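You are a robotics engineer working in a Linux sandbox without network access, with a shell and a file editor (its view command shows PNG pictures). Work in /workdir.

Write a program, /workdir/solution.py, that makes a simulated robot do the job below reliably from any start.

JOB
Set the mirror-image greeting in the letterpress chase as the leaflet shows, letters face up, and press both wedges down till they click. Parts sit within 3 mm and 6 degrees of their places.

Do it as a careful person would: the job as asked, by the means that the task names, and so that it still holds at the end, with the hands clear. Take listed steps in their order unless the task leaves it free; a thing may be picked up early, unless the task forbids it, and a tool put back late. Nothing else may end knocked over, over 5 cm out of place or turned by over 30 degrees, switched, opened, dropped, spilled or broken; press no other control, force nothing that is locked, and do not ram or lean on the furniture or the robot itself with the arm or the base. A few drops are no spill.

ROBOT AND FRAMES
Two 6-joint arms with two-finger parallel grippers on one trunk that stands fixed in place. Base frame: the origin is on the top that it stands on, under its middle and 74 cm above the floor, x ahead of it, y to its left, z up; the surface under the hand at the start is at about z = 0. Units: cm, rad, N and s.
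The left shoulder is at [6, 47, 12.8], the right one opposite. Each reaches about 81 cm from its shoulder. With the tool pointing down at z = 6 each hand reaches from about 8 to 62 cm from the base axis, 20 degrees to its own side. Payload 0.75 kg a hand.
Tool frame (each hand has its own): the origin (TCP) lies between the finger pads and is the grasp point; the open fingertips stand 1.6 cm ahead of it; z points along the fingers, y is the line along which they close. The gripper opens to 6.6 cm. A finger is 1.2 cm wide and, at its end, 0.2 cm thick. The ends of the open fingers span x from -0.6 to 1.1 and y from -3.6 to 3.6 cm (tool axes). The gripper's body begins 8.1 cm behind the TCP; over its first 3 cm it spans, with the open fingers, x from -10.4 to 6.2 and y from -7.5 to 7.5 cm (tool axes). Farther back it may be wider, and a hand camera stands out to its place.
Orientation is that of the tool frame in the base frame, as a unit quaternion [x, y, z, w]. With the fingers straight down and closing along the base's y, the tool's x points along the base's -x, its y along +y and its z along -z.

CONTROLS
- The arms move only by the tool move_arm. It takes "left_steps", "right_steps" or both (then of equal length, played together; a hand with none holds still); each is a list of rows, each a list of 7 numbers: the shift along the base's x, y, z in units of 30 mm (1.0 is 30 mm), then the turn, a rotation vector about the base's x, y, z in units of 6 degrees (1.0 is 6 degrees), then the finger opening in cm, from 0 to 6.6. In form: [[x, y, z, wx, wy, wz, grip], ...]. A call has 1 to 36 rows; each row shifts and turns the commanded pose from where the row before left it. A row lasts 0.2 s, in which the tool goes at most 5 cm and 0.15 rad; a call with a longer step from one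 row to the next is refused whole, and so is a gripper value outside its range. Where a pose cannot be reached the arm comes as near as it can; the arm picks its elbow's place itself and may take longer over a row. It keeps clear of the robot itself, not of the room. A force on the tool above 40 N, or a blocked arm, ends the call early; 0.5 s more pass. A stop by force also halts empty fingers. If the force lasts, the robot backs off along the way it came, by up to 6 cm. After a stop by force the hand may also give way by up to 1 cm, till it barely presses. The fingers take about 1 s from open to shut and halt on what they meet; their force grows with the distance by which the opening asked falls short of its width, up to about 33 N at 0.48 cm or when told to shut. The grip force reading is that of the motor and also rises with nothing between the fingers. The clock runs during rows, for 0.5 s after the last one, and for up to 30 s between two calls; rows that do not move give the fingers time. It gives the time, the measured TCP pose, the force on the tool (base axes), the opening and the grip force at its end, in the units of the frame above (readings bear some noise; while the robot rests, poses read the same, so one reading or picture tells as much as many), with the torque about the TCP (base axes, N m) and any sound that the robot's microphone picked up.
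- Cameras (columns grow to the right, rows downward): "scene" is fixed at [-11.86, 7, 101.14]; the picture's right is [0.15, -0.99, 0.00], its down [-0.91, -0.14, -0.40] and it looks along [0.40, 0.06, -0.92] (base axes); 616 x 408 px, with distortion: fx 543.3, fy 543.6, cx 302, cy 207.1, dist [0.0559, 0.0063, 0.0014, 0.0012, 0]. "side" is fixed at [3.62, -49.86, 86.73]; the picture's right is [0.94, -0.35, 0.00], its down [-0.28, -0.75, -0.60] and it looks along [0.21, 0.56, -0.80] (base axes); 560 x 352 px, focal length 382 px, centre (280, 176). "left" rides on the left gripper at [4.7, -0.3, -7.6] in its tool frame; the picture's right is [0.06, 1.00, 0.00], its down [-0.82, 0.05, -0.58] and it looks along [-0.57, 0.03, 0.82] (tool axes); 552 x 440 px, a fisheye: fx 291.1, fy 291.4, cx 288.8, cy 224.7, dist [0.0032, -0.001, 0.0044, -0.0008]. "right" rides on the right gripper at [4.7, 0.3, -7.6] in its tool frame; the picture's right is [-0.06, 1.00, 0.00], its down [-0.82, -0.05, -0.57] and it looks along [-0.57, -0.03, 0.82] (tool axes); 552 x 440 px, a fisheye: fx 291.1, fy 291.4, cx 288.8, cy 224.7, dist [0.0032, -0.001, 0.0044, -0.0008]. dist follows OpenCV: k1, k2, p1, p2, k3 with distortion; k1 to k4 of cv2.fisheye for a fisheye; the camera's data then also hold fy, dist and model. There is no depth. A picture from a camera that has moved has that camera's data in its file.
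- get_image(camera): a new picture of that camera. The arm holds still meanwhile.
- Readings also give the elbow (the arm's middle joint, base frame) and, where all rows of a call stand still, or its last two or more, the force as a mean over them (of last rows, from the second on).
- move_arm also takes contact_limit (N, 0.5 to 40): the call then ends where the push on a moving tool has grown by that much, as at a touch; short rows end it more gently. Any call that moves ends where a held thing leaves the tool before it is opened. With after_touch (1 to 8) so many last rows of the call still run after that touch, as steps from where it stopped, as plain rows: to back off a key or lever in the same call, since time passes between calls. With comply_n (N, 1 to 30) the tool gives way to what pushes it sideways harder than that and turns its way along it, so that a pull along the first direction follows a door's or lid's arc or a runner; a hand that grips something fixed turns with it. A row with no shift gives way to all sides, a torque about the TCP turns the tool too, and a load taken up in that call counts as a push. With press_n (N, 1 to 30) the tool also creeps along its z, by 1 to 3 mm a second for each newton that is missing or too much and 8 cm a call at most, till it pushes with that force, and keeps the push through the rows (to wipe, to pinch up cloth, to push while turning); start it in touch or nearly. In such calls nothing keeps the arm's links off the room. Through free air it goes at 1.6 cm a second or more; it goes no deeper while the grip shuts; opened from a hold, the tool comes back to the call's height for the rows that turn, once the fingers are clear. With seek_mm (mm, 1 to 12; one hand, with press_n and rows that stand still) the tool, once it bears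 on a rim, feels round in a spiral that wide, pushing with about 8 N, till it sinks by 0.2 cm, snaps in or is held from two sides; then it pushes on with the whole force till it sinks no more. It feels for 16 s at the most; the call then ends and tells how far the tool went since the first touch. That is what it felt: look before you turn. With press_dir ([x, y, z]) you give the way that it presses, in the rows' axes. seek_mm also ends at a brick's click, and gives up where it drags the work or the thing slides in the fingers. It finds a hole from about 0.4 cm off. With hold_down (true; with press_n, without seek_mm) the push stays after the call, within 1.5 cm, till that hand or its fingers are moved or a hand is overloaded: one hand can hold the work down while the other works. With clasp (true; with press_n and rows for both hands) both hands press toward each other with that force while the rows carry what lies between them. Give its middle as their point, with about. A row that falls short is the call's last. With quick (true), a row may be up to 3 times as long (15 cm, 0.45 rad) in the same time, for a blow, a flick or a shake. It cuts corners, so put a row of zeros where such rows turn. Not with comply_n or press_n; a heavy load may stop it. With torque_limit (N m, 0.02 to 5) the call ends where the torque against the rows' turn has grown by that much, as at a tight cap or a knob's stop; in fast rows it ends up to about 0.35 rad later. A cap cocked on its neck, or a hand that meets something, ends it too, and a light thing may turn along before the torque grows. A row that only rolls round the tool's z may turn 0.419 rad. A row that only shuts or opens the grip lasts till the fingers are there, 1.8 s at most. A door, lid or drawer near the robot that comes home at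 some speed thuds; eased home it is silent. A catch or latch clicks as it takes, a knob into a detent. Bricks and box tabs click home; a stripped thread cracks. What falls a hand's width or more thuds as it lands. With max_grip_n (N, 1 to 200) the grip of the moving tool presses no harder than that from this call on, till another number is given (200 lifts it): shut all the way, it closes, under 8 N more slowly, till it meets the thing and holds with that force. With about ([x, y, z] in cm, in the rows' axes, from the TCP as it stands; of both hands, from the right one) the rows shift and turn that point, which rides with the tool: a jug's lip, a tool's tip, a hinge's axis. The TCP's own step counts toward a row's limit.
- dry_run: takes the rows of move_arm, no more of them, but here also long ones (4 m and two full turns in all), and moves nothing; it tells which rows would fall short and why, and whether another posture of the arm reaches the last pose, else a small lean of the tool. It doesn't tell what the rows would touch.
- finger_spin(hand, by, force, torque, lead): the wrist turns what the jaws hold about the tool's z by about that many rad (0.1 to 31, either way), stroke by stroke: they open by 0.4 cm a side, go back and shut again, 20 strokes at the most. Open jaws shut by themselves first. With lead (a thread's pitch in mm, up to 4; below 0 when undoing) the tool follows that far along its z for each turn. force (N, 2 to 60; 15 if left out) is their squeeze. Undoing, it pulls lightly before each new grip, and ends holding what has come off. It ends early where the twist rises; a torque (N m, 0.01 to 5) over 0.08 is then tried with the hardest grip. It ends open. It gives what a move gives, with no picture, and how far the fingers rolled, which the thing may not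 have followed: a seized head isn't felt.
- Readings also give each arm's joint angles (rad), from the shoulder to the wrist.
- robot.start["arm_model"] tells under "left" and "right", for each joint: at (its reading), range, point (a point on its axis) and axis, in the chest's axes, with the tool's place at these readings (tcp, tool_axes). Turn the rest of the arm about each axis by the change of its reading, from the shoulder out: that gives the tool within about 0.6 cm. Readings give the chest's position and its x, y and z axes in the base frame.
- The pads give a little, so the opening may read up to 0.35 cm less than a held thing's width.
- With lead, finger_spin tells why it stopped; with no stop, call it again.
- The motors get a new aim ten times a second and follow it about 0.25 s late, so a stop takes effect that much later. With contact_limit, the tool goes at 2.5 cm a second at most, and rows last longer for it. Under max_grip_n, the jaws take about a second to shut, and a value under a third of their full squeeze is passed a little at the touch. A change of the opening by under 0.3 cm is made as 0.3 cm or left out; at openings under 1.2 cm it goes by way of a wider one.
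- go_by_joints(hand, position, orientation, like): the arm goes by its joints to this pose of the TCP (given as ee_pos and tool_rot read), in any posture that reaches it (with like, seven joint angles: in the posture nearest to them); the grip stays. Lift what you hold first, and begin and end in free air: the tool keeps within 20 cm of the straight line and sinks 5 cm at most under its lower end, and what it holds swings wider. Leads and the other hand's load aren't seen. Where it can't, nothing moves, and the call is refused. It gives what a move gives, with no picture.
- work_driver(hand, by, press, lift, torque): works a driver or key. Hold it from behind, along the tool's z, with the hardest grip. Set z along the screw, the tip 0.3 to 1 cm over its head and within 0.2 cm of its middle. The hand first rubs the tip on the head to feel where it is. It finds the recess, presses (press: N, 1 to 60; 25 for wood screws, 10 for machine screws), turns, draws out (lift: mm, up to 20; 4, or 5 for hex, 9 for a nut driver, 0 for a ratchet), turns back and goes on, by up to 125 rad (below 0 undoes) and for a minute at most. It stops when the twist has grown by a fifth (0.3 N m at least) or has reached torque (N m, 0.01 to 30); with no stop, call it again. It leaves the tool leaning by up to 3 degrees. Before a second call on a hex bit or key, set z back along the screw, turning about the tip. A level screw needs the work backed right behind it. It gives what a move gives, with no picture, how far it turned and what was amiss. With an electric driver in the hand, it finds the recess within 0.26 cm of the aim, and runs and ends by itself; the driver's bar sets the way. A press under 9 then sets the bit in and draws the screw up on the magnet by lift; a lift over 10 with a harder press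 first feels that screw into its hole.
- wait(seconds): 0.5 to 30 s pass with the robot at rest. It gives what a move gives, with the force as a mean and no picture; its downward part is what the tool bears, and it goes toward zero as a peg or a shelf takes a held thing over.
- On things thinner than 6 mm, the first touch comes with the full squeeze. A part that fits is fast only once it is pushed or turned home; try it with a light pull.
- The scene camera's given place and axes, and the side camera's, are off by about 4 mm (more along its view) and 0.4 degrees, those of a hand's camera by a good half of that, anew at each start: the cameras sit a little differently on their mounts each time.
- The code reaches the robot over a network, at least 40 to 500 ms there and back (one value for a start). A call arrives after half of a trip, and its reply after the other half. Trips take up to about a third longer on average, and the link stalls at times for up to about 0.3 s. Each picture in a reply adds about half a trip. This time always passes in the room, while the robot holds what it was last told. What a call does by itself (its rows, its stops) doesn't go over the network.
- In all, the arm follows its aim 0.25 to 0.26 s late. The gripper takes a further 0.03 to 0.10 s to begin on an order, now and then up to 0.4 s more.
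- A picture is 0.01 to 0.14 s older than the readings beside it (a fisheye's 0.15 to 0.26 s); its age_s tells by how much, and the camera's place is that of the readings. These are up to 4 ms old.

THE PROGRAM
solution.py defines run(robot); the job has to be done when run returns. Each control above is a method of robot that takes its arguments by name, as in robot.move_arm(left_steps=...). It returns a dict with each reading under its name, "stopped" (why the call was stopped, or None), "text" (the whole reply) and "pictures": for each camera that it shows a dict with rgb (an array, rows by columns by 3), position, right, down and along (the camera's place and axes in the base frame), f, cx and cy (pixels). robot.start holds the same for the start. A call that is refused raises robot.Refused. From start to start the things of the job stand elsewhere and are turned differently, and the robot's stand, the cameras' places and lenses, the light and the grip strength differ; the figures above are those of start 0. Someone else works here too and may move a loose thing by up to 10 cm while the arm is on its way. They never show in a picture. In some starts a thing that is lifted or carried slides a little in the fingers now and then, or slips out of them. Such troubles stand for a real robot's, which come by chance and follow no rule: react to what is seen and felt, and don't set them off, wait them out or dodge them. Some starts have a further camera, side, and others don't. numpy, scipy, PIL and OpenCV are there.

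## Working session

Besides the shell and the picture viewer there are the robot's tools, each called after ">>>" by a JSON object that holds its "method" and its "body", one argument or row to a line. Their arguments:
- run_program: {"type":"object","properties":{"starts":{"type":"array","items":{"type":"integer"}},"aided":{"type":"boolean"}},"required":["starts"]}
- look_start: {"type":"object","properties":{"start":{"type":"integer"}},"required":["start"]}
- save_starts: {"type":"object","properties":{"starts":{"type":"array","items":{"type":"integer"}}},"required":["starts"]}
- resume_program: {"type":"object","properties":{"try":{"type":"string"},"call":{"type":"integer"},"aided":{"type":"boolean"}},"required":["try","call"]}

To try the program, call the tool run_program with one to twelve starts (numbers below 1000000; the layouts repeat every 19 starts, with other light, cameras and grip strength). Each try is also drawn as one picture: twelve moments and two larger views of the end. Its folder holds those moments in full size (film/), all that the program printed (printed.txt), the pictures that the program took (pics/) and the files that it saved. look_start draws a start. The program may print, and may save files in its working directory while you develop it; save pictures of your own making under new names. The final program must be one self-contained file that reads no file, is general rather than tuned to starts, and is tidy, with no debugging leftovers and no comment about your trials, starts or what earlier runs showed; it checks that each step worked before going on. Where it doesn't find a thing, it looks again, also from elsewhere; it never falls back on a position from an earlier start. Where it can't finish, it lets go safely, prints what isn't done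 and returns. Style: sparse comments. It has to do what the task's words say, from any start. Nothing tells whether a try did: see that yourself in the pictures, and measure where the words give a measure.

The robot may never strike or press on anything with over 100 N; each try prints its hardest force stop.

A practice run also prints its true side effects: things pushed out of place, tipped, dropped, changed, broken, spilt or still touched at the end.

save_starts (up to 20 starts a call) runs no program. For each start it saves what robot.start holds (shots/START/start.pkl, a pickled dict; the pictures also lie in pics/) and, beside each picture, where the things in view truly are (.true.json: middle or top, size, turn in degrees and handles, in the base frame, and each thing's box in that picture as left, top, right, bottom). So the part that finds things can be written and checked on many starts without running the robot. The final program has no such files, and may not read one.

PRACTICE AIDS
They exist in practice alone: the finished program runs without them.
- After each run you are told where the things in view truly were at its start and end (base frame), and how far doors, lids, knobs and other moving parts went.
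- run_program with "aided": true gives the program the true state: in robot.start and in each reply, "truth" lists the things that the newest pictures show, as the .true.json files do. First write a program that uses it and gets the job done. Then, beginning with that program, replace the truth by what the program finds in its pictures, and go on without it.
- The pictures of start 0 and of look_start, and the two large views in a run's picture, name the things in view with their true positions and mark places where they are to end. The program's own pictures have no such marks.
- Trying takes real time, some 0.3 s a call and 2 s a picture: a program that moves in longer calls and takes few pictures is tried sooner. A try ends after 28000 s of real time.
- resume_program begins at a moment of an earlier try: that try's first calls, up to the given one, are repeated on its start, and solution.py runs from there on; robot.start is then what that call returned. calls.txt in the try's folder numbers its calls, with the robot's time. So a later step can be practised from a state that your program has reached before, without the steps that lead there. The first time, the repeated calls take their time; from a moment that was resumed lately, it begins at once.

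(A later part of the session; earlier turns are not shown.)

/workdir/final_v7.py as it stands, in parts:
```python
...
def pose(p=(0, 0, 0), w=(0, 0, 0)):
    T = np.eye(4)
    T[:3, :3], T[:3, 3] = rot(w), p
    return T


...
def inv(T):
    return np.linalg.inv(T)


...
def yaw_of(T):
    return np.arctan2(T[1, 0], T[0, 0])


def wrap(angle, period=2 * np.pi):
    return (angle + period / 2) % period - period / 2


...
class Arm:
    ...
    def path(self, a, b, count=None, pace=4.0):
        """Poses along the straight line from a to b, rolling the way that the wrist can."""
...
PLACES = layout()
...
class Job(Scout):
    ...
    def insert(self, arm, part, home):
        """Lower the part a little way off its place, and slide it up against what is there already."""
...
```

>>> {"method": "run_program", "body": {
  "starts": [400,401,402,403,404,405,406,407,408,409,410,411]
}}

```text
start 400: the program ran to its end; ended at 853 s after 495 calls; force stops 0; side effects: none; picture: runs/021_start400/film.png
truly, at the start (base frame, cm): letterpress chase middle [15.8, 12.8, 1.0], turned 10.0 degrees; type letter k block middle [22.9, 25.7, 1.2], turned 165.0 degrees; type letter n block middle [43.4, 32.8, 1.2], turned 170.0 degrees; type letter a block middle [29.0, 34.1, 1.2], turned -9.0 degrees; type letter h block middle [48.8, 36.0, 1.2], turned -106.0 degrees; type letter t block middle [28.6, 24.8, 1.2], turned 72.0 degrees; heart ornament middle [36.7, 16.2, 1.2], turned -77.0 degrees; type letter u block middle [12.7, 25.2, 1.2], turned 121.0 degrees; type letter o block middle [35.2, 42.4, 1.2], turned -154.0 degrees; type letter y block middle [23.7, 33.7, 1.2], turned 70.0 degrees; flower ornament middle [39.3, 7.6, 1.2], turned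 95.0 degrees; long spacing bar middle [30.9, -6.6, 0.8], turned -35.0 degrees; long spacing bar middle [30.7, 15.7, 0.8], turned -107.0 degrees; short spacing bar middle [47.0, -18.2, 0.8], turned -135.0 degrees; long locking wedge middle [31.6, 3.8, 1.1], turned -71.0 degrees; short locking wedge middle [21.1, -11.7, 1.1], turned 11.0 degrees
truly, at the end (base frame, cm): letterpress chase middle [15.8, 12.8, 1.0], turned 10.0 degrees; type letter k block middle [8.3, 16.0, 2.0], turned 10.0 degrees; type letter n block middle [10.9, 16.4, 2.0], turned 10.0 degrees; type letter a block middle [13.3, 16.8, 2.0], turned 10.0 degrees; type letter h block middle [15.7, 17.3, 2.0], turned -170.0 degrees; type letter t block middle [18.0, 17.6, 2.0], turned 10.0 degrees; heart ornament middle [9.1, 11.4, 2.0], turned 10.0 degrees; type letter u block middle [11.5, 11.9, 2.0], turned 10.0 degrees; type letter o block middle [13.7, 12.2, 2.0], turned -170.0 degrees; type letter y block middle [15.8, 12.6, 2.0], turned 10.0 degrees; flower ornament middle [18.3, 13.0, 2.0], turned 10.0 degrees; long spacing bar middle [13.4, 14.5, 1.6], turned -170.0 degrees; long spacing bar middle [14.2, 10.0, 1.6], turned 10.0 degrees; short spacing bar middle [20.3, 14.9, 1.6], turned -80.0 degrees; long locking wedge middle [14.6, 7.9, 1.9], turned 10.0 degrees; short locking wedge middle [22.4, 15.2, 1.9], turned 9.0 degrees
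Done: the form is set and both wedges have clicked.

start 401: the program ran to its end; ended at 879 s after 578 calls; force stops 0; side effects: none; picture: runs/021_start401/film.png
truly, at the start (base frame, cm): letterpress chase middle [29.1, -0.7, 1.0], turned 29.0 degrees; type letter k block middle [41.7, 20.8, 1.2], turned -123.0 degrees; type letter n block middle [34.4, 19.3, 1.2], turned -169.0 degrees; type letter a block middle [22.3, 14.9, 1.2], turned 72.0 degrees; type letter h block middle [41.2, 13.9, 1.2], turned 74.0 degrees; type letter t block middle [29.3, 15.2, 1.2], turned 58.0 degrees; heart ornament middle [23.0, 28.7, 1.2], turned 153.0 degrees; type letter u block middle [11.6, 30.1, 1.2], turned 90.0 degrees; type letter o block middle [34.7, 34.1, 1.2], turned 88.0 degrees; type letter y block middle [45.0, -1.9, 1.2], turned 144.0 degrees; flower ornament middle [41.1, 31.4, 1.2], turned 77.0 degrees; long spacing bar middle [29.6, -31.4, 0.8], turned -7.0 degrees; long spacing bar middle [44.7, -16.5, 0.8], turned 88.0 degrees; short spacing bar middle [60.0, -25.6, 0.8], turned 28.0 degrees; long locking wedge middle [33.5, -18.4, 1.1], turned -93.0 degrees; short locking wedge middle [22.6, -23.4, 1.1], turned 105.0 degrees
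truly, at the end (base frame, cm): letterpress chase middle [29.1, -0.7, 1.0], turned 29.0 degrees; type letter k block middle [21.0, -0.1, 2.0], turned 29.0 degrees; type letter n block middle [23.3, 1.2, 2.0], turned 29.0 degrees; type letter a block middle [25.5, 2.3, 2.0], turned 29.0 degrees; type letter h block middle [27.6, 3.5, 2.0], turned 29.0 degrees; type letter t block middle [29.7, 4.6, 2.0], turned 29.0 degrees; heart ornament middle [23.2, -4.1, 2.0], turned 29.0 degrees; type letter u block middle [25.4, -2.9, 2.0], turned 29.0 degrees; type letter o block middle [27.4, -1.9, 2.0], turned -151.0 degrees; type letter y block middle [29.3, -0.8, 2.0], turned 29.0 degrees; flower ornament middle [31.5, 0.4, 2.0], turned 29.0 degrees; long spacing bar middle [28.5, -3.9, 1.6], turned 29.0 degrees; long spacing bar middle [26.3, 0.2, 1.6], turned 29.0 degrees; short spacing bar middle [32.8, 2.8, 1.6], turned 119.0 degrees; long locking wedge middle [29.5, -5.7, 1.9], turned -151.0 degrees; short locking wedge middle [34.6, 3.7, 1.9], turned 29.0 degrees
Done: the form is set and both wedges have clicked.

start 402: the program ran to its end; ended at 832 s after 480 calls; force stops 0; side effects: none; picture: runs/021_start402/film.png
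truly, at the start (base frame, cm): letterpress chase middle [28.6, 5.8, 1.0], turned -155.0 degrees; type letter k block middle [47.3, 36.0, 1.2], turned 117.0 degrees; type letter n block middle [46.6, -3.9, 1.2], turned -120.0 degrees; type letter a block middle [13.2, 14.9, 1.2], turned -14.0 degrees; type letter h block middle [45.9, 30.6, 1.2], turned 105.0 degrees; type letter t block middle [19.7, 34.8, 1.2], turned -150.0 degrees; heart ornament middle [26.0, 29.6, 1.2], turned -158.0 degrees; type letter u block middle [34.2, 20.4, 1.2], turned 110.0 degrees; type letter o block middle [19.2, -13.9, 1.2], turned 3.0 degrees; type letter y block middle [41.6, 22.7, 1.2], turned 141.0 degrees; flower ornament middle [17.5, 21.3, 1.2], turned 76.0 degrees; long spacing bar middle [33.4, -22.7, 0.8], turned -4.0 degrees; long spacing bar middle [51.1, -31.0, 0.8], turned -2.0 degrees; short spacing bar middle [42.3, -12.1, 0.8], turned 176.0 degrees; long locking wedge middle [15.4, -23.3, 1.1], turned 104.0 degrees; short locking wedge middle [27.3, -30.1, 1.1], turned 158.0 degrees
truly, at the end (base frame, cm): letterpress chase middle [28.6, 5.8, 1.0], turned -155.0 degrees; type letter k block middle [36.7, 4.8, 2.0], turned -155.0 degrees; type letter n block middle [34.3, 3.6, 2.0], turned -155.0 degrees; type letter a block middle [32.1, 2.6, 2.0], turned -155.0 degrees; type letter h block middle [29.9, 1.6, 2.0], turned -155.0 degrees; type letter t block middle [27.8, 0.6, 2.0], turned -155.0 degrees; heart ornament middle [34.6, 8.9, 2.0], turned -155.0 degrees; type letter u block middle [32.3, 7.8, 2.0], turned -155.0 degrees; type letter o block middle [30.4, 6.9, 2.0], turned -155.0 degrees; type letter y block middle [28.4, 6.0, 2.0], turned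 -155.0 degrees; flower ornament middle [26.1, 4.9, 2.0], turned -154.0 degrees; long spacing bar middle [31.4, 4.8, 1.6], turned -155.0 degrees; long spacing bar middle [29.3, 9.0, 1.6], turned 25.0 degrees; short spacing bar middle [24.7, 2.6, 1.6], turned -63.0 degrees; long locking wedge middle [28.5, 10.9, 1.9], turned -155.0 degrees; short locking wedge middle [22.8, 1.7, 1.9], turned -154.0 degrees
Done: the form is set and both wedges have clicked.

start 403: the program ran to its end; ended at 630 s after 471 calls; force stops 1, the hardest at 40 N; side effects: none; picture: runs/021_start403/film.png
truly, at the start (base frame, cm): letterpress chase middle [33.3, 3.1, 1.0], turned -85.0 degrees; type letter k block middle [13.2, 12.1, 1.2], turned -20.0 degrees; type letter n block middle [31.4, 35.7, 1.2], turned 61.0 degrees; type letter a block middle [47.6, -3.6, 1.2], turned -95.0 degrees; type letter h block middle [56.2, 33.2, 1.2], turned -122.0 degrees; type letter t block middle [49.5, 28.3, 1.2], turned 138.0 degrees; heart ornament middle [20.5, -5.2, 1.2], turned -40.0 degrees; type letter u block middle [27.1, 22.8, 1.2], turned 97.0 degrees; type letter o block middle [21.9, -17.1, 1.2], turned -86.0 degrees; type letter y block middle [43.9, 17.5, 1.2], turned -122.0 degrees; flower ornament middle [44.1, 26.5, 1.2], turned -42.0 degrees; long spacing bar middle [42.2, -32.2, 0.8], turned 179.0 degrees; long spacing bar middle [42.4, -22.6, 0.8], turned 170.0 degrees; short spacing bar middle [45.0, -14.7, 0.8], turned -63.0 degrees; long locking wedge middle [31.6, -26.1, 1.1], turned -133.0 degrees; short locking wedge middle [25.2, -11.7, 1.1], turned -118.0 degrees
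truly, at the end (base frame, cm): letterpress chase middle [33.3, 3.1, 1.0], turned -84.0 degrees; type letter k block middle [37.0, 10.4, 2.0], turned -84.0 degrees; type letter n block middle [37.3, 7.8, 2.0], turned -84.0 degrees; type letter a block middle [37.5, 5.4, 2.0], turned -84.0 degrees; type letter h block middle [37.8, 2.9, 2.0], turned 96.0 degrees; type letter t block middle [38.0, 0.6, 2.0], turned -84.0 degrees; heart ornament middle [32.5, 9.9, 2.0], turned -84.0 degrees; type letter u block middle [32.7, 7.5, 2.0], turned -84.0 degrees; type letter o block middle [32.9, 5.3, 2.0], turned 95.0 degrees; type letter y block middle [33.1, 3.1, 2.0], turned -85.0 degrees; flower ornament middle [33.4, 0.6, 2.0], turned -84.0 degrees; long spacing bar middle [30.6, 5.0, 1.6], turned 95.0 degrees; long spacing bar middle [35.2, 5.4, 1.6], turned 96.0 degrees; short spacing bar middle [35.1, -1.6, 1.6], turned 5.0 degrees; long locking wedge middle [28.5, 4.7, 1.9], turned -84.0 degrees; short locking wedge middle [35.2, -3.7, 1.9], turned -85.0 degrees
Done: the form is set and both wedges have clicked.

start 404: the program ran to its end; ended at 669 s after 490 calls; force stops 0; side effects: none; picture: runs/021_start404/film.png
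truly, at the start (base frame, cm): letterpress chase middle [24.1, -1.4, 1.0], turned -84.0 degrees; type letter k block middle [51.0, 29.9, 1.2], turned -55.0 degrees; type letter n block middle [45.3, 29.7, 1.2], turned 38.0 degrees; type letter a block middle [27.9, 15.4, 1.2], turned 178.0 degrees; type letter h block middle [45.9, -4.9, 1.2], turned 53.0 degrees; type letter t block middle [25.0, 27.1, 1.2], turned -44.0 degrees; heart ornament middle [35.6, 7.6, 1.2], turned -88.0 degrees; type letter u block middle [44.1, 20.2, 1.2], turned -84.0 degrees; type letter o block middle [33.5, 37.1, 1.2], turned 106.0 degrees; type letter y block middle [24.3, 33.3, 1.2], turned 91.0 degrees; flower ornament middle [22.4, 19.5, 1.2], turned -84.0 degrees; long spacing bar middle [29.5, -15.1, 0.8], turned -10.0 degrees; long spacing bar middle [41.7, -29.6, 0.8], turned 173.0 degrees; short spacing bar middle [44.7, -12.1, 0.8], turned -161.0 degrees; long locking wedge middle [9.9, -15.4, 1.1], turned 166.0 degrees; short locking wedge middle [39.1, -4.7, 1.1], turned 18.0 degrees
truly, at the end (base frame, cm): letterpress chase middle [24.1, -1.4, 1.0], turned -84.0 degrees; type letter k block middle [27.7, 5.9, 2.0], turned -84.0 degrees; type letter n block middle [28.0, 3.3, 2.0], turned -84.0 degrees; type letter a block middle [28.3, 0.9, 2.0], turned -84.0 degrees; type letter h block middle [28.6, -1.6, 2.0], turned 96.0 degrees; type letter t block middle [28.8, -3.9, 2.0], turned -84.0 degrees; heart ornament middle [23.1, 5.4, 2.0], turned -84.0 degrees; type letter u block middle [23.4, 2.9, 2.0], turned -84.0 degrees; type letter o block middle [23.7, 0.8, 2.0], turned 96.0 degrees; type letter y block middle [23.9, -1.4, 2.0], turned -84.0 degrees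; flower ornament middle [24.2, -4.0, 2.0], turned -84.0 degrees; long spacing bar middle [26.0, 0.9, 1.6], turned 96.0 degrees; long spacing bar middle [21.3, 0.4, 1.6], turned 97.0 degrees; short spacing bar middle [25.9, -6.0, 1.6], turned 6.0 degrees; long locking wedge middle [19.3, 0.1, 1.9], turned 96.0 degrees; short locking wedge middle [26.1, -8.2, 1.9], turned 96.0 degrees
Done: the form is set and both wedges have clicked.

start 405: the program ran to its end; ended at 764 s after 535 calls; force stops 0; side effects: none; picture: runs/021_start405/film.png
truly, at the start (base frame, cm): letterpress chase middle [18.2, 11.0, 1.0], turned 178.0 degrees; type letter k block middle [20.2, 23.1, 1.2], turned -81.0 degrees; type letter n block middle [33.8, 10.2, 1.2], turned 103.0 degrees; type letter a block middle [35.3, 35.3, 1.2], turned 10.0 degrees; type letter h block middle [46.3, 9.5, 1.2], turned 136.0 degrees; type letter t block middle [33.3, 15.1, 1.2], turned 115.0 degrees; heart ornament middle [25.8, 35.5, 1.2], turned 54.0 degrees; type letter u block middle [17.7, -5.3, 1.2], turned -118.0 degrees; type letter o block middle [47.9, 22.5, 1.2], turned 22.0 degrees; type letter y block middle [48.2, 40.1, 1.2], turned 49.0 degrees; flower ornament middle [6.2, 23.3, 1.2], turned -88.0 degrees; long spacing bar middle [35.9, -11.9, 0.8], turned -87.0 degrees; long spacing bar middle [40.2, 1.5, 0.8], turned 84.0 degrees; short spacing bar middle [41.7, -13.4, 0.8], turned -65.0 degrees; long locking wedge middle [30.7, -20.4, 1.1], turned 75.0 degrees; short locking wedge middle [43.8, -29.7, 1.1], turned -82.0 degrees
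truly, at the end (base frame, cm): letterpress chase middle [18.2, 11.0, 1.0], turned 178.0 degrees; type letter k block middle [24.9, 6.3, 2.0], turned 178.0 degrees; type letter n block middle [22.3, 6.4, 2.0], turned 178.0 degrees; type letter a block middle [19.8, 6.5, 2.0], turned 178.0 degrees; type letter h block middle [17.4, 6.6, 2.0], turned 178.0 degrees; type letter t block middle [15.1, 6.7, 2.0], turned 178.0 degrees; heart ornament middle [25.0, 10.9, 2.0], turned 178.0 degrees; type letter u block middle [22.6, 11.0, 2.0], turned 178.0 degrees; type letter o block middle [20.4, 11.1, 2.0], turned 178.0 degrees; type letter y block middle [18.2, 11.2, 2.0], turned 178.0 degrees; flower ornament middle [15.6, 11.3, 2.0], turned -2.0 degrees; long spacing bar middle [20.4, 13.4, 1.6], turned -2.0 degrees; long spacing bar middle [20.2, 8.8, 1.6], turned -2.0 degrees; short spacing bar middle [13.3, 9.9, 1.6], turned -92.0 degrees; long locking wedge middle [20.4, 15.6, 1.9], turned 178.0 degrees; short locking wedge middle [11.2, 10.0, 1.9], turned -2.0 degrees
Done: the form is set and both wedges have clicked.

start 406: the program ran to its end; ended at 793 s after 575 calls; force stops 0; side effects: none; picture: runs/021_start406/film.png
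truly, at the start (base frame, cm): letterpress chase middle [31.7, 7.1, 1.0], turned 180.0 degrees; type letter k block middle [27.6, 31.2, 1.2], turned 124.0 degrees; type letter n block middle [12.6, 27.2, 1.2], turned 117.0 degrees; type letter a block middle [44.2, 20.1, 1.2], turned -112.0 degrees; type letter h block middle [14.4, 2.6, 1.2], turned 93.0 degrees; type letter t block middle [29.4, 42.5, 1.2], turned 58.0 degrees; heart ornament middle [23.9, 41.8, 1.2], turned 52.0 degrees; type letter u block middle [16.6, 9.2, 1.2], turned -117.0 degrees; type letter o block middle [33.3, 31.8, 1.2], turned 60.0 degrees; type letter y block middle [37.4, 23.1, 1.2], turned -112.0 degrees; flower ornament middle [7.6, 4.4, 1.2], turned -58.0 degrees; long spacing bar middle [12.3, -15.4, 0.8], turned -79.0 degrees; long spacing bar middle [35.2, -20.6, 0.8], turned 32.0 degrees; short spacing bar middle [40.2, -7.9, 0.8], turned 114.0 degrees; long locking wedge middle [29.0, -13.4, 1.1], turned -172.0 degrees; short locking wedge middle [23.6, -23.3, 1.1], turned -170.0 degrees
truly, at the end (base frame, cm): letterpress chase middle [31.7, 7.1, 1.0], turned 180.0 degrees; type letter k block middle [38.5, 2.7, 2.0], turned 180.0 degrees; type letter n block middle [35.9, 2.7, 2.0], turned 180.0 degrees; type letter a block middle [33.5, 2.7, 2.0], turned 180.0 degrees; type letter h block middle [31.0, 2.7, 2.0], turned 180.0 degrees; type letter t block middle [28.7, 2.7, 2.0], turned 180.0 degrees; heart ornament middle [38.5, 7.3, 2.0], turned 180.0 degrees; type letter u block middle [36.0, 7.3, 2.0], turned 180.0 degrees; type letter o block middle [33.9, 7.3, 2.0], turned 0.0 degrees; type letter y block middle [31.7, 7.3, 2.0], turned 180.0 degrees;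 flower ornament middle [29.1, 7.3, 2.0], turned 0.0 degrees; long spacing bar middle [33.8, 9.6, 1.6], turned 0.0 degrees; long spacing bar middle [33.8, 5.0, 1.6], turned 180.0 degrees; short spacing bar middle [26.8, 5.8, 1.6], turned 90.0 degrees; long locking wedge middle [33.7, 11.7, 1.9], turned 0.0 degrees; short locking wedge middle [24.7, 5.9, 1.9], turned 1.0 degrees
Done: the form is set and both wedges have clicked.

start 407: the program ran to its end; ended at 624 s after 469 calls; force stops 0; side effects: none; picture: runs/021_start407/film.png
truly, at the start (base frame, cm): letterpress chase middle [19.1, 2.9, 1.0], turned -176.0 degrees; type letter k block middle [45.8, 35.0, 1.2], turned -45.0 degrees; type letter n block middle [28.9, 21.7, 1.2], turned -33.0 degrees; type letter a block middle [23.2, 22.9, 1.2], turned -57.0 degrees; type letter h block middle [38.8, 31.4, 1.2], turned -116.0 degrees; type letter t block middle [30.6, 15.3, 1.2], turned -58.0 degrees; heart ornament middle [42.6, -0.1, 1.2], turned -38.0 degrees; type letter u block middle [28.1, 27.7, 1.2], turned 86.0 degrees; type letter o block middle [30.4, -16.3, 1.2], turned 41.0 degrees; type letter y block middle [43.4, 6.6, 1.2], turned 112.0 degrees; flower ornament middle [24.2, 34.7, 1.2], turned -9.0 degrees; long spacing bar middle [35.7, -23.4, 0.8], turned 87.0 degrees; long spacing bar middle [35.6, -8.9, 0.8], turned -177.0 degrees; short spacing bar middle [46.9, -13.9, 0.8], turned -92.0 degrees; long locking wedge middle [18.4, -26.7, 1.1], turned -109.0 degrees; short locking wedge middle [40.0, -24.6, 1.1], turned 13.0 degrees
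truly, at the end (base frame, cm): letterpress chase middle [19.1, 2.9, 1.0], turned -176.0 degrees; type letter k block middle [26.3, -1.0, 2.0], turned -176.0 degrees; type letter n block middle [23.7, -1.2, 2.0], turned -176.0 degrees; type letter a block middle [21.2, -1.4, 2.0], turned -176.0 degrees; type letter h block middle [18.7, -1.5, 2.0], turned -176.0 degrees; type letter t block middle [16.4, -1.7, 2.0], turned -176.0 degrees; heart ornament middle [25.9, 3.6, 2.0], turned -176.0 degrees; type letter u block middle [23.5, 3.4, 2.0], turned -176.0 degrees; type letter o block middle [21.3, 3.3, 2.0], turned 4.0 degrees; type letter y block middle [19.1, 3.1, 2.0], turned -176.0 degrees; flower ornament middle [16.6, 2.9, 2.0], turned 4.0 degrees; long spacing bar middle [21.0, 5.5, 1.6], turned -176.0 degrees; long spacing bar middle [21.4, 1.0, 1.6], turned -176.0 degrees; short spacing bar middle [14.4, 1.3, 1.6], turned 94.0 degrees; long locking wedge middle [20.8, 7.7, 1.9], turned 4.0 degrees; short locking wedge middle [12.3, 1.2, 1.9], turned 4.0 degrees
Done: the form is set and both wedges have clicked.

start 408: the program ran to its end; ended at 612 s after 466 calls; force stops 0; side effects: none; picture: runs/021_start408/film.png
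truly, at the start (base frame, cm): letterpress chase middle [22.1, 4.9, 1.0], turned -71.0 degrees; type letter k block middle [43.8, 29.6, 1.2], turned 90.0 degrees; type letter n block middle [42.8, 46.0, 1.2], turned -94.0 degrees; type letter a block middle [19.9, 41.2, 1.2], turned -156.0 degrees; type letter h block middle [27.5, 37.5, 1.2], turned -85.0 degrees; type letter t block middle [35.5, -12.5, 1.2], turned -29.0 degrees; heart ornament middle [46.8, 37.5, 1.2], turned 16.0 degrees; type letter u block middle [35.5, 14.9, 1.2], turned -149.0 degrees; type letter o block middle [35.9, 37.2, 1.2], turned -147.0 degrees; type letter y block middle [41.0, 13.6, 1.2], turned -43.0 degrees; flower ornament middle [20.7, 32.5, 1.2], turned -154.0 degrees; long spacing bar middle [13.6, -14.4, 0.8], turned 170.0 degrees; long spacing bar middle [36.4, -0.5, 0.8], turned -91.0 degrees; short spacing bar middle [43.7, -15.5, 0.8], turned 109.0 degrees; long locking wedge middle [44.2, 6.4, 1.1], turned 54.0 degrees; short locking wedge middle [24.7, -15.1, 1.1], turned 72.0 degrees
truly, at the end (base frame, cm): letterpress chase middle [22.1, 4.9, 1.0], turned -71.0 degrees; type letter k block middle [24.1, 12.8, 2.0], turned -71.0 degrees; type letter n block middle [24.9, 10.4, 2.0], turned -71.0 degrees; type letter a block middle [25.7, 8.1, 2.0], turned -71.0 degrees; type letter h block middle [26.5, 5.7, 2.0], turned -71.0 degrees; type letter t block middle [27.3, 3.5, 2.0], turned -71.0 degrees; heart ornament middle [19.7, 11.3, 2.0], turned -71.0 degrees; type letter u block middle [20.5, 9.0, 2.0], turned -71.0 degrees; type letter o block middle [21.2, 6.9, 2.0], turned 109.0 degrees; type letter y block middle [21.9, 4.9, 2.0], turned -71.0 degrees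; flower ornament middle [22.8, 2.5, 2.0], turned -71.0 degrees; long spacing bar middle [19.1, 6.1, 1.6], turned 109.0 degrees; long spacing bar middle [23.4, 7.6, 1.6], turned -71.0 degrees; short spacing bar middle [24.9, 0.8, 1.6], turned 19.0 degrees; long locking wedge middle [17.1, 5.3, 1.9], turned 109.0 degrees; short locking wedge middle [25.6, -1.3, 1.9], turned 109.0 degrees
Done: the form is set and both wedges have clicked.

start 409: the program ran to its end; ended at 804 s after 499 calls; force stops 0; side effects: none; picture: runs/021_start409/film.png
truly, at the start (base frame, cm): letterpress chase middle [37.8, 4.4, 1.0], turned -121.0 degrees; type letter k block middle [23.7, 27.9, 1.2], turned 172.0 degrees; type letter n block middle [26.4, 35.2, 1.2], turned -103.0 degrees; type letter a block middle [31.3, 21.2, 1.2], turned -36.0 degrees; type letter h block middle [42.2, 31.6, 1.2], turned -70.0 degrees; type letter t block middle [12.2, 8.3, 1.2], turned -41.0 degrees; heart ornament middle [34.6, 34.3, 1.2], turned 53.0 degrees; type letter u block middle [46.8, 20.5, 1.2], turned 73.0 degrees; type letter o block middle [41.7, 38.4, 1.2], turned 36.0 degrees; type letter y block middle [37.8, 23.1, 1.2], turned 116.0 degrees; flower ornament middle [19.6, 3.0, 1.2], turned -14.0 degrees; long spacing bar middle [25.1, -25.3, 0.8], turned 7.0 degrees; long spacing bar middle [46.5, -15.9, 0.8], turned -87.0 degrees; short spacing bar middle [19.4, -8.6, 0.8], turned -122.0 degrees; long locking wedge middle [35.0, -14.4, 1.1], turned 27.0 degrees; short locking wedge middle [17.4, -18.0, 1.1], turned 97.0 degrees
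truly, at the end (base frame, cm): letterpress chase middle [37.8, 4.4, 1.0], turned -121.0 degrees; type letter k block middle [45.1, 8.0, 2.0], turned -121.0 degrees; type letter n block middle [43.8, 5.8, 2.0], turned -121.0 degrees; type letter a block middle [42.5, 3.7, 2.0], turned -121.0 degrees; type letter h block middle [41.2, 1.6, 2.0], turned -121.0 degrees; type letter t block middle [40.0, -0.4, 2.0], turned -121.0 degrees; heart ornament middle [41.2, 10.4, 2.0], turned -121.0 degrees; type letter u block middle [39.9, 8.3, 2.0], turned -121.0 degrees; type letter o block middle [38.7, 6.4, 2.0], turned -121.0 degrees; type letter y block middle [37.6, 4.5, 2.0], turned -121.0 degrees; flower ornament middle [36.3, 2.3, 2.0], turned 59.0 degrees; long spacing bar middle [36.7, 7.5, 1.6], turned 59.0 degrees; long spacing bar middle [40.7, 5.1, 1.6], turned -121.0 degrees; short spacing bar middle [36.3, -0.5, 1.6], turned -31.0 degrees; long locking wedge middle [34.9, 8.6, 1.9], turned 60.0 degrees; short locking wedge middle [35.2, -2.2, 1.9], turned -121.0 degrees
Done: the form is set and both wedges have clicked.

start 410: the program ran to its end; ended at 866 s after 482 calls; force stops 0; side effects: none; picture: runs/021_start410/film.png
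truly, at the start (base frame, cm): letterpress chase middle [40.1, -3.3, 1.0], turned -97.0 degrees; type letter k block middle [19.3, 29.1, 1.2], turned -170.0 degrees; type letter n block middle [32.5, 15.3, 1.2], turned -1.0 degrees; type letter a block middle [32.2, 24.7, 1.2], turned -167.0 degrees; type letter h block middle [50.2, 34.2, 1.2], turned -40.0 degrees; type letter t block middle [46.5, 28.8, 1.2], turned 73.0 degrees; heart ornament middle [20.6, 7.8, 1.2], turned -174.0 degrees; type letter u block middle [38.9, 25.5, 1.2], turned -36.0 degrees; type letter o block middle [19.7, 14.6, 1.2], turned 120.0 degrees; type letter y block middle [27.4, 15.6, 1.2], turned -15.0 degrees; flower ornament middle [39.6, 37.3, 1.2], turned 155.0 degrees; long spacing bar middle [21.0, -1.8, 0.8], turned 130.0 degrees; long spacing bar middle [23.8, -26.3, 0.8], turned -27.0 degrees; short spacing bar middle [33.8, -25.5, 0.8], turned -74.0 degrees; long locking wedge middle [24.0, -15.8, 1.1], turned 18.0 degrees; short locking wedge middle [53.7, -30.3, 1.1], turned 13.0 degrees
truly, at the end (base frame, cm): letterpress chase middle [40.2, -3.3, 1.0], turned -97.0 degrees; type letter k block middle [45.4, 2.9, 2.0], turned -97.0 degrees; type letter n block middle [45.0, 0.3, 2.0], turned -97.0 degrees; type letter a block middle [44.7, -2.1, 2.0], turned -97.0 degrees; type letter h block middle [44.4, -4.6, 2.0], turned 83.0 degrees; type letter t block middle [44.1, -6.9, 2.0], turned -97.0 degrees; heart ornament middle [40.8, 3.5, 2.0], turned -97.0 degrees; type letter u block middle [40.5, 1.0, 2.0], turned -97.0 degrees; type letter o block middle [40.2, -1.2, 2.0], turned -97.0 degrees; type letter y block middle [39.9, -3.3, 2.0], turned -97.0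 degrees; flower ornament middle [39.6, -5.8, 2.0], turned -97.0 degrees; long spacing bar middle [42.5, -1.5, 1.6], turned -97.0 degrees; long spacing bar middle [37.8, -0.9, 1.6], turned 83.0 degrees; short spacing bar middle [40.8, -8.3, 1.6], turned -7.0 degrees; long locking wedge middle [35.8, -0.7, 1.9], turned -97.0 degrees; short locking wedge middle [40.5, -10.4, 1.9], turned -97.0 degrees
Done: the form is set and both wedges have clicked.

start 411: the program ran to its end; ended at 826 s after 510 calls; force stops 0; side effects: none; picture: runs/021_start411/film.png
truly, at the start (base frame, cm): letterpress chase middle [32.4, 0.7, 1.0], turned -84.0 degrees; type letter k block middle [28.9, 31.0, 1.2], turned -9.0 degrees; type letter n block middle [18.3, 11.8, 1.2], turned 95.0 degrees; type letter a block middle [34.7, 16.2, 1.2], turned -80.0 degrees; type letter h block middle [14.7, 35.2, 1.2], turned 156.0 degrees; type letter t block middle [16.2, -0.9, 1.2], turned -176.0 degrees; heart ornament middle [35.8, 26.9, 1.2], turned -63.0 degrees; type letter u block middle [26.9, 19.5, 1.2], turned 135.0 degrees; type letter o block middle [16.9, 6.8, 1.2], turned -25.0 degrees; type letter y block middle [48.0, 6.9, 1.2], turned -141.0 degrees; flower ornament middle [16.0, -6.5, 1.2], turned -36.0 degrees; long spacing bar middle [47.4, -5.3, 0.8], turned 101.0 degrees; long spacing bar middle [33.2, -17.4, 0.8], turned -41.0 degrees; short spacing bar middle [35.4, -28.6, 0.8], turned 13.0 degrees; long locking wedge middle [22.3, -15.2, 1.1], turned 84.0 degrees; short locking wedge middle [45.7, -20.9, 1.1], turned 6.0 degrees
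truly, at the end (base frame, cm): letterpress chase middle [32.4, 0.7, 1.0], turned -84.0 degrees; type letter k block middle [36.1, 7.9, 2.0], turned -84.0 degrees; type letter n block middle [36.3, 5.3, 2.0], turned -84.0 degrees; type letter a block middle [36.6, 2.9, 2.0], turned -84.0 degrees; type letter h block middle [36.8, 0.4, 2.0], turned -84.0 degrees; type letter t block middle [37.0, -1.9, 2.0], turned -84.0 degrees; heart ornament middle [31.5, 7.5, 2.0], turned -84.0 degrees; type letter u block middle [31.7, 5.0, 2.0], turned -84.0 degrees; type letter o block middle [32.0, 2.8, 2.0], turned -84.0 degrees; type letter y block middle [32.2, 0.7, 2.0], turned -84.0 degrees; flower ornament middle [32.4, -1.8, 2.0], turned -84.0 degrees; long spacing bar middle [34.3, 3.0, 1.6], turned -84.0 degrees; long spacing bar middle [29.6, 2.5, 1.6], turned -85.0 degrees; short spacing bar middle [34.1, -4.0, 1.6], turned -174.0 degrees; long locking wedge middle [27.5, 2.3, 1.9], turned 95.0 degrees; short locking wedge middle [34.3, -6.1, 1.9], turned -84.0 degrees
Done: the form is set and both wedges have clicked.
```

```bash
cd /workdir && cmp solution.py final_v7.py && cmp solution.py runs/021_start403/solution.py && echo same; head -5 runs/021_start403/calls.txt | cut -c1-250; for d in runs/021_*; do echo "== $d: $(wc -l < $d/calls.txt) calls"; grep -n -i -E "left the tool|force|thud|blocked|stopp|out of reach|snap|click|refus" $d/calls.txt | cut -c1-220 | head -12; cat $d/printed.txt | cut -c1-200 | tail -2; done
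```

```text
same
1 1.4 s go_by_joints
2 2.5 s go_by_joints
3 5.0 s move_arm
4 7.0 s move_arm
5 7.1 s get_image
== runs/021_start400: 495 calls
Done: the form is set and both wedges have clicked.
== runs/021_start401: 578 calls
Done: the form is set and both wedges have clicked.
== runs/021_start402: 480 calls
Done: the form is set and both wedges have clicked.
== runs/021_start403: 471 calls
Done: the form is set and both wedges have clicked.
== runs/021_start404: 490 calls
Done: the form is set and both wedges have clicked.
== runs/021_start405: 535 calls
Done: the form is set and both wedges have clicked.
== runs/021_start406: 575 calls
Done: the form is set and both wedges have clicked.
== runs/021_start407: 469 calls
Done: the form is set and both wedges have clicked.
== runs/021_start408: 466 calls
Done: the form is set and both wedges have clicked.
== runs/021_start409: 499 calls
Done: the form is set and both wedges have clicked.
== runs/021_start410: 482 calls
Done: the form is set and both wedges have clicked.
== runs/021_start411: 510 calls
Done: the form is set and both wedges have clicked.
```

View /workdir/runs/021_start403/film.png

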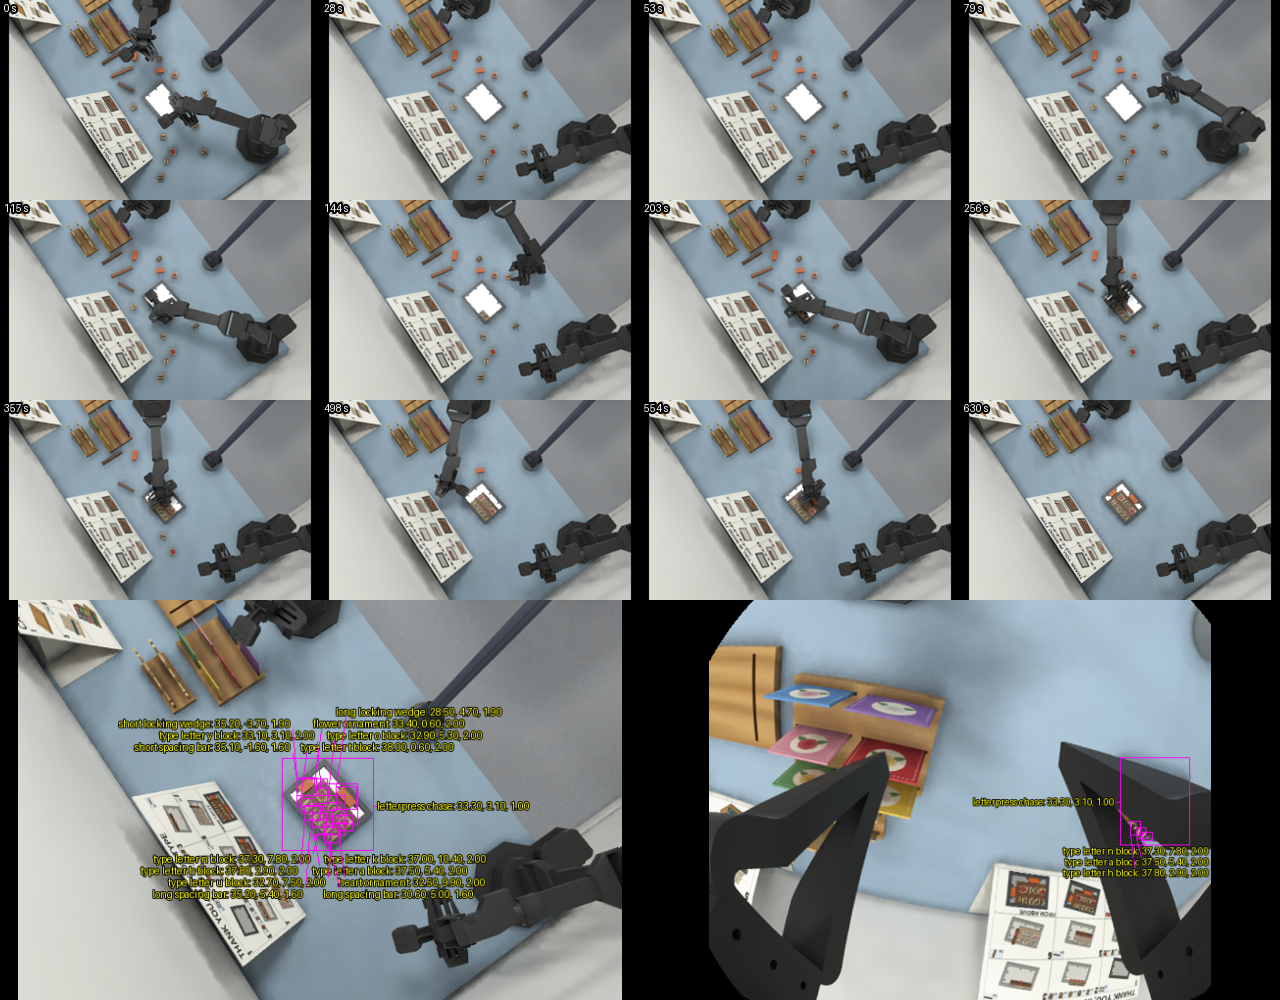

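```bash
cd /workdir && cat > tmp/chk.py <<'E'
import numpy as np, sys
sys.path.insert(0,'/workdir')
import final_v7 as s
D={
400:"15.8 12.8 10|8.3 16.0 10|10.9 16.4 10|13.3 16.8 10|15.7 17.3 -170|18.0 17.6 10|9.1 11.4 10|11.5 11.9 10|13.7 12.2 -170|15.8 12.6 10|18.3 13.0 10|13.4 14.5 -170|14.2 10.0 10|20.3 14.9 -80|14.6 7.9 10|22.4 15.2 9",
401:"29.1 -0.7 29|21.0 -0.1 29|23.3 1.2 29|25.5 2.3 29|27.6 3.5 29|29.7 4.6 29|23.2 -4.1 29|25.4 -2.9 29|27.4 -1.9 -151|29.3 -0.8 29|31.5 0.4 29|28.5 -3.9 29|26.3 0.2 29|32.8 2.8 119|29.5 -5.7 -151|34.6 3.7 29",
402:"28.6 5.8 -155|36.7 4.8 -155|34.3 3.6 -155|32.1 2.6 -155|29.9 1.6 -155|27.8 0.6 -155|34.6 8.9 -155|32.3 7.8 -155|30.4 6.9 -155|28.4 6.0 -155|26.1 4.9 -154|31.4 4.8 -155|29.3 9.0 25|24.7 2.6 -63|28.5 10.9 -155|22.8 1.7 -154",
403:"33.3 3.1 -84|37.0 10.4 -84|37.3 7.8 -84|37.5 5.4 -84|37.8 2.9 96|38.0 0.6 -84|32.5 9.9 -84|32.7 7.5 -84|32.9 5.3 95|33.1 3.1 -85|33.4 0.6 -84|30.6 5.0 95|35.2 5.4 96|35.1 -1.6 5|28.5 4.7 -84|35.2 -3.7 -85",
404:"24.1 -1.4 -84|27.7 5.9 -84|28.0 3.3 -84|28.3 0.9 -84|28.6 -1.6 96|28.8 -3.9 -84|23.1 5.4 -84|23.4 2.9 -84|23.7 0.8 96|23.9 -1.4 -84|24.2 -4.0 -84|26.0 0.9 96|21.3 0.4 97|25.9 -6.0 6|19.3 0.1 96|26.1 -8.2 96",
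405:"18.2 11.0 178|24.9 6.3 178|22.3 6.4 178|19.8 6.5 178|17.4 6.6 178|15.1 6.7 178|25.0 10.9 178|22.6 11.0 178|20.4 11.1 178|18.2 11.2 178|15.6 11.3 -2|20.4 13.4 -2|20.2 8.8 -2|13.3 9.9 -92|20.4 15.6 178|11.2 10.0 -2",
406:"31.7 7.1 180|38.5 2.7 180|35.9 2.7 180|33.5 2.7 180|31.0 2.7 180|28.7 2.7 180|38.5 7.3 180|36.0 7.3 180|33.9 7.3 0|31.7 7.3 180|29.1 7.3 0|33.8 9.6 0|33.8 5.0 180|26.8 5.8 90|33.7 11.7 0|24.7 5.9 1",
407:"19.1 2.9 -176|26.3 -1.0 -176|23.7 -1.2 -176|21.2 -1.4 -176|18.7 -1.5 -176|16.4 -1.7 -176|25.9 3.6 -176|23.5 3.4 -176|21.3 3.3 4|19.1 3.1 -176|16.6 2.9 4|21.0 5.5 -176|21.4 1.0 -176|14.4 1.3 94|20.8 7.7 4|12.3 1.2 4",
408:"22.1 4.9 -71|24.1 12.8 -71|24.9 10.4 -71|25.7 8.1 -71|26.5 5.7 -71|27.3 3.5 -71|19.7 11.3 -71|20.5 9.0 -71|21.2 6.9 109|21.9 4.9 -71|22.8 2.5 -71|19.1 6.1 109|23.4 7.6 -71|24.9 0.8 19|17.1 5.3 109|25.6 -1.3 109",
409:"37.8 4.4 -121|45.1 8.0 -121|43.8 5.8 -121|42.5 3.7 -121|41.2 1.6 -121|40.0 -0.4 -121|41.2 10.4 -121|39.9 8.3 -121|38.7 6.4 -121|37.6 4.5 -121|36.3 2.3 59|36.7 7.5 59|40.7 5.1 -121|36.3 -0.5 -31|34.9 8.6 60|35.2 -2.2 -121",
410:"40.2 -3.3 -97|45.4 2.9 -97|45.0 0.3 -97|44.7 -2.1 -97|44.4 -4.6 83|44.1 -6.9 -97|40.8 3.5 -97|40.5 1.0 -97|40.2 -1.2 -97|39.9 -3.3 -97|39.6 -5.8 -97|42.5 -1.5 -97|37.8 -0.9 83|40.8 -8.3 -7|35.8 -0.7 -97|40.5 -10.4 -97",
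411:"32.4 0.7 -84|36.1 7.9 -84|36.3 5.3 -84|36.6 2.9 -84|36.8 0.4 -84|37.0 -1.9 -84|31.5 7.5 -84|31.7 5.0 -84|32.0 2.8 -84|32.2 0.7 -84|32.4 -1.8 -84|34.3 3.0 -84|29.6 2.5 -85|34.1 -4.0 -174|27.5 2.3 95|34.3 -6.1 -84"}
N="K N A H T heart U O Y flower L L".split()+["short bar","long wedge","short wedge"]
for k,v in D.items():
    r=np.array([x.split() for x in v.split('|')],float)
    C=s.pose((*r[0,:2],0),s.Z*r[0,2]*s.DEG); out=[]
    for n,x in zip(N,r[1:]):
        T=s.inv(C)@s.pose((*x[:2],0),s.Z*(x[2]+90*(n=="short wedge"))*s.DEG)
        c=[n] if n!='L' else ["first long bar","second long bar"]
        per=np.pi if n in s.EITHER_WAY_UP or n not in s.GLYPHS else 2*np.pi
        out.append(min((np.hypot(*(T-s.PLACES[m])[:2,3]),abs(s.wrap(s.yaw_of(T)-s.yaw_of(s.PLACES[m]),per))/s.DEG,m) for m in c))
    assert len({o[2] for o in out})==15
    print(k,'worst shift %.2f (%s)'%(max(out)[0],max(out)[2]),'worst turn %.0f'%max(o[1] for o in out))
E
python tmp/chk.py; for d in runs/021_*; do echo "$d: $(grep go_by_joints $d/calls.txt | awk '{printf "%s(%ds) ",$1,$2}') scene pics: $(ls $d/pics | grep -c 'scene.png')"; done; ls runs/021_start403/pics | head; ls runs/021_start403/pics | wc -l; ls runs/021_start403/film
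```

```text
400 worst shift 0.08 (A) worst turn 1
401 worst shift 0.15 (short bar) worst turn 0
402 worst shift 0.18 (U) worst turn 2
403 worst shift 0.11 (heart) worst turn 1
404 worst shift 0.11 (second long bar) worst turn 1
405 worst shift 0.08 (A) worst turn 0
406 worst shift 0.11 (short bar) worst turn 1
407 worst shift 0.08 (first long bar) worst turn 0
408 worst shift 0.12 (short wedge) worst turn 0
409 worst shift 0.20 (short bar) worst turn 1
410 worst shift 0.19 (second long bar) worst turn 0
411 worst shift 0.14 (T) worst turn 1
runs/021_start400: 1(1s) 2(2s) 482(827s) 489(840s)  scene pics: 5
runs/021_start401: 1(1s) 2(2s) 563(840s) 571(858s) 573(865s)  scene pics: 5
runs/021_start402: 1(1s) 2(2s) 467(803s) 469(810s) 475(821s)  scene pics: 5
runs/021_start403: 1(1s) 2(2s) 458(606s) 464(615s) 466(622s)  scene pics: 6
runs/021_start404: 1(1s) 2(2s) 477(644s) 479(650s) 485(660s)  scene pics: 6
runs/021_start405: 1(1s) 2(2s) 523(743s) 529(754s)  scene pics: 6
runs/021_start406: 1(1s) 2(2s) 322(448s) 562(769s) 564(775s) 570(785s)  scene pics: 6
runs/021_start407: 1(1s) 2(2s) 456(600s) 462(609s) 464(616s)  scene pics: 6
runs/021_start408: 1(1s) 2(2s) 455(590s) 461(600s)  scene pics: 5
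runs/021_start409: 1(1s) 2(2s) 487(770s) 494(787s)  scene pics: 5
runs/021_start410: 1(1s) 2(2s) 471(843s) 477(855s)  scene pics: 5
runs/021_start411: 1(1s) 2(2s) 190(315s) 497(796s) 499(803s) 505(814s)  scene pics: 5
000_left.json
000_left.png
000_right.json
000_right.png
000_scene.json
000_scene.png
000_side.json
000_side.png
006_scene.json
006_scene.png
288
00_0s.png
01_28s.png
02_53s.png
03_79s.png
04_115s.png
05_144s.png
06_203s.png
07_256s.png
08_357s.png
09_498s.png
10_554s.png
11_630s.png
```

```bash
cd /workdir && sed -n 450,471p runs/021_start403/calls.txt | tr '\n' ';'; echo; sed -n 312,350p runs/021_start406/calls.txt | tr '\n' ';'; echo; sed -n 180,215p runs/021_start411/calls.txt | tr '\n' ';'; echo; python - <<'E'
import glob,os,cv2,numpy as np
def mont(d,lo,hi,out):
    fs=[f for f in sorted(glob.glob(d+'/pics/*.png')) if lo<=int(os.path.basename(f).split('_')[0])<=hi][:12]
    ims=[]
    for f in fs:
        im=cv2.resize(cv2.imread(f),(368,293)); cv2.putText(im,os.path.basename(f)[:-4],(4,18),0,.6,(0,255,255),2); ims.append(im)
    while len(ims)%4: ims.append(np.zeros_like(ims[0]))
    cv2.imwrite(out,np.vstack([np.hstack(ims[i:i+4]) for i in range(0,len(ims),4)])); print([os.path.basename(f) for f in fs])
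mont('runs/021_start406',308,355,'tmp/a.png'); mont('runs/021_start411',176,225,'tmp/b.png')
E
```

```text
450 595.6 s move_arm;451 597.4 s move_arm;452 599.8 s move_arm;453 599.8 s get_image;454 601.8 s move_arm;455 601.8 s get_image;456 603.9 s move_arm;457 605.8 s move_arm;458 606.6 s go_by_joints;459 608.2 s move_arm;460 609.8 s move_arm;461 609.9 s get_image;462 611.7 s move_arm;463 615.1 s move_arm;464 615.9 s go_by_joints;465 621.2 s move_arm;466 622.0 s go_by_joints;467 623.6 s move_arm;468 625.2 s move_arm;469 625.3 s get_image;470 629.0 s move_arm;471 630.0 s move_arm;
312 438.6 s move_arm;313 440.2 s move_arm;314 440.4 s get_image;315 440.9 s dry_run;316 441.1 s dry_run;317 443.9 s move_arm;318 444.1 s get_image;319 446.0 s move_arm;320 446.2 s get_image;321 447.7 s move_arm;322 448.6 s go_by_joints;323 449.6 s move_arm;324 449.8 s dry_run;325 450.0 s dry_run;326 450.3 s dry_run;327 450.4 s dry_run;328 452.1 s move_arm;329 455.8 s move_arm;330 457.9 s move_arm;331 458.0 s get_image;332 460.1 s move_arm;333 460.2 s get_image;334 462.1 s move_arm;335 463.9 s move_arm;336 465.8 s move_arm;337 465.9 s get_image;338 469.1 s move_arm;339 469.3 s get_image;340 471.6 s move_arm;341 472.7 s move_arm;342 473.7 s move_arm;343 475.2 s move_arm;344 477.2 s move_arm;345 477.4 s get_image;346 478.1 s dry_run;347 478.3 s dry_run;348 481.8 s move_arm;349 481.9 s get_image;350 483.8 s move_arm;
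180 300.8 s move_arm;181 302.1 s move_arm;182 302.4 s get_image;183 304.8 s move_arm;184 305.1 s get_image;185 307.1 s move_arm;186 308.9 s move_arm;187 311.0 s move_arm;188 311.3 s get_image;189 314.6 s move_arm;190 315.6 s go_by_joints;191 322.3 s move_arm;192 322.6 s get_image;193 326.7 s move_arm;194 327.0 s get_image;195 330.8 s move_arm;196 332.9 s move_arm;197 333.2 s get_image;198 337.4 s move_arm;199 337.7 s get_image;200 345.3 s dry_run;201 345.6 s dry_run;202 350.3 s move_arm;203 350.6 s get_image;204 353.0 s move_arm;205 353.4 s get_image;206 355.6 s move_arm;207 357.5 s move_arm;208 359.5 s move_arm;209 359.8 s get_image;210 362.7 s move_arm;211 363.1 s get_image;212 365.1 s move_arm;213 365.4 s get_image;214 367.1 s move_arm;215 368.9 s move_arm;
['308_left.png', '314_left.png', '316_left.png', '320_left.png', '322_left.png', '324_left.png', '327_left.png', '332_left.png', '336_left.png', '338_left.png', '342_left.png', '344_left.png']
['176_left.png', '178_left.png', '181_left.png', '186_left.png', '189_left.png', '193_left.png', '195_left.png', '202_left.png', '206_left.png', '208_left.png', '214_left.png', '216_left.png']
```

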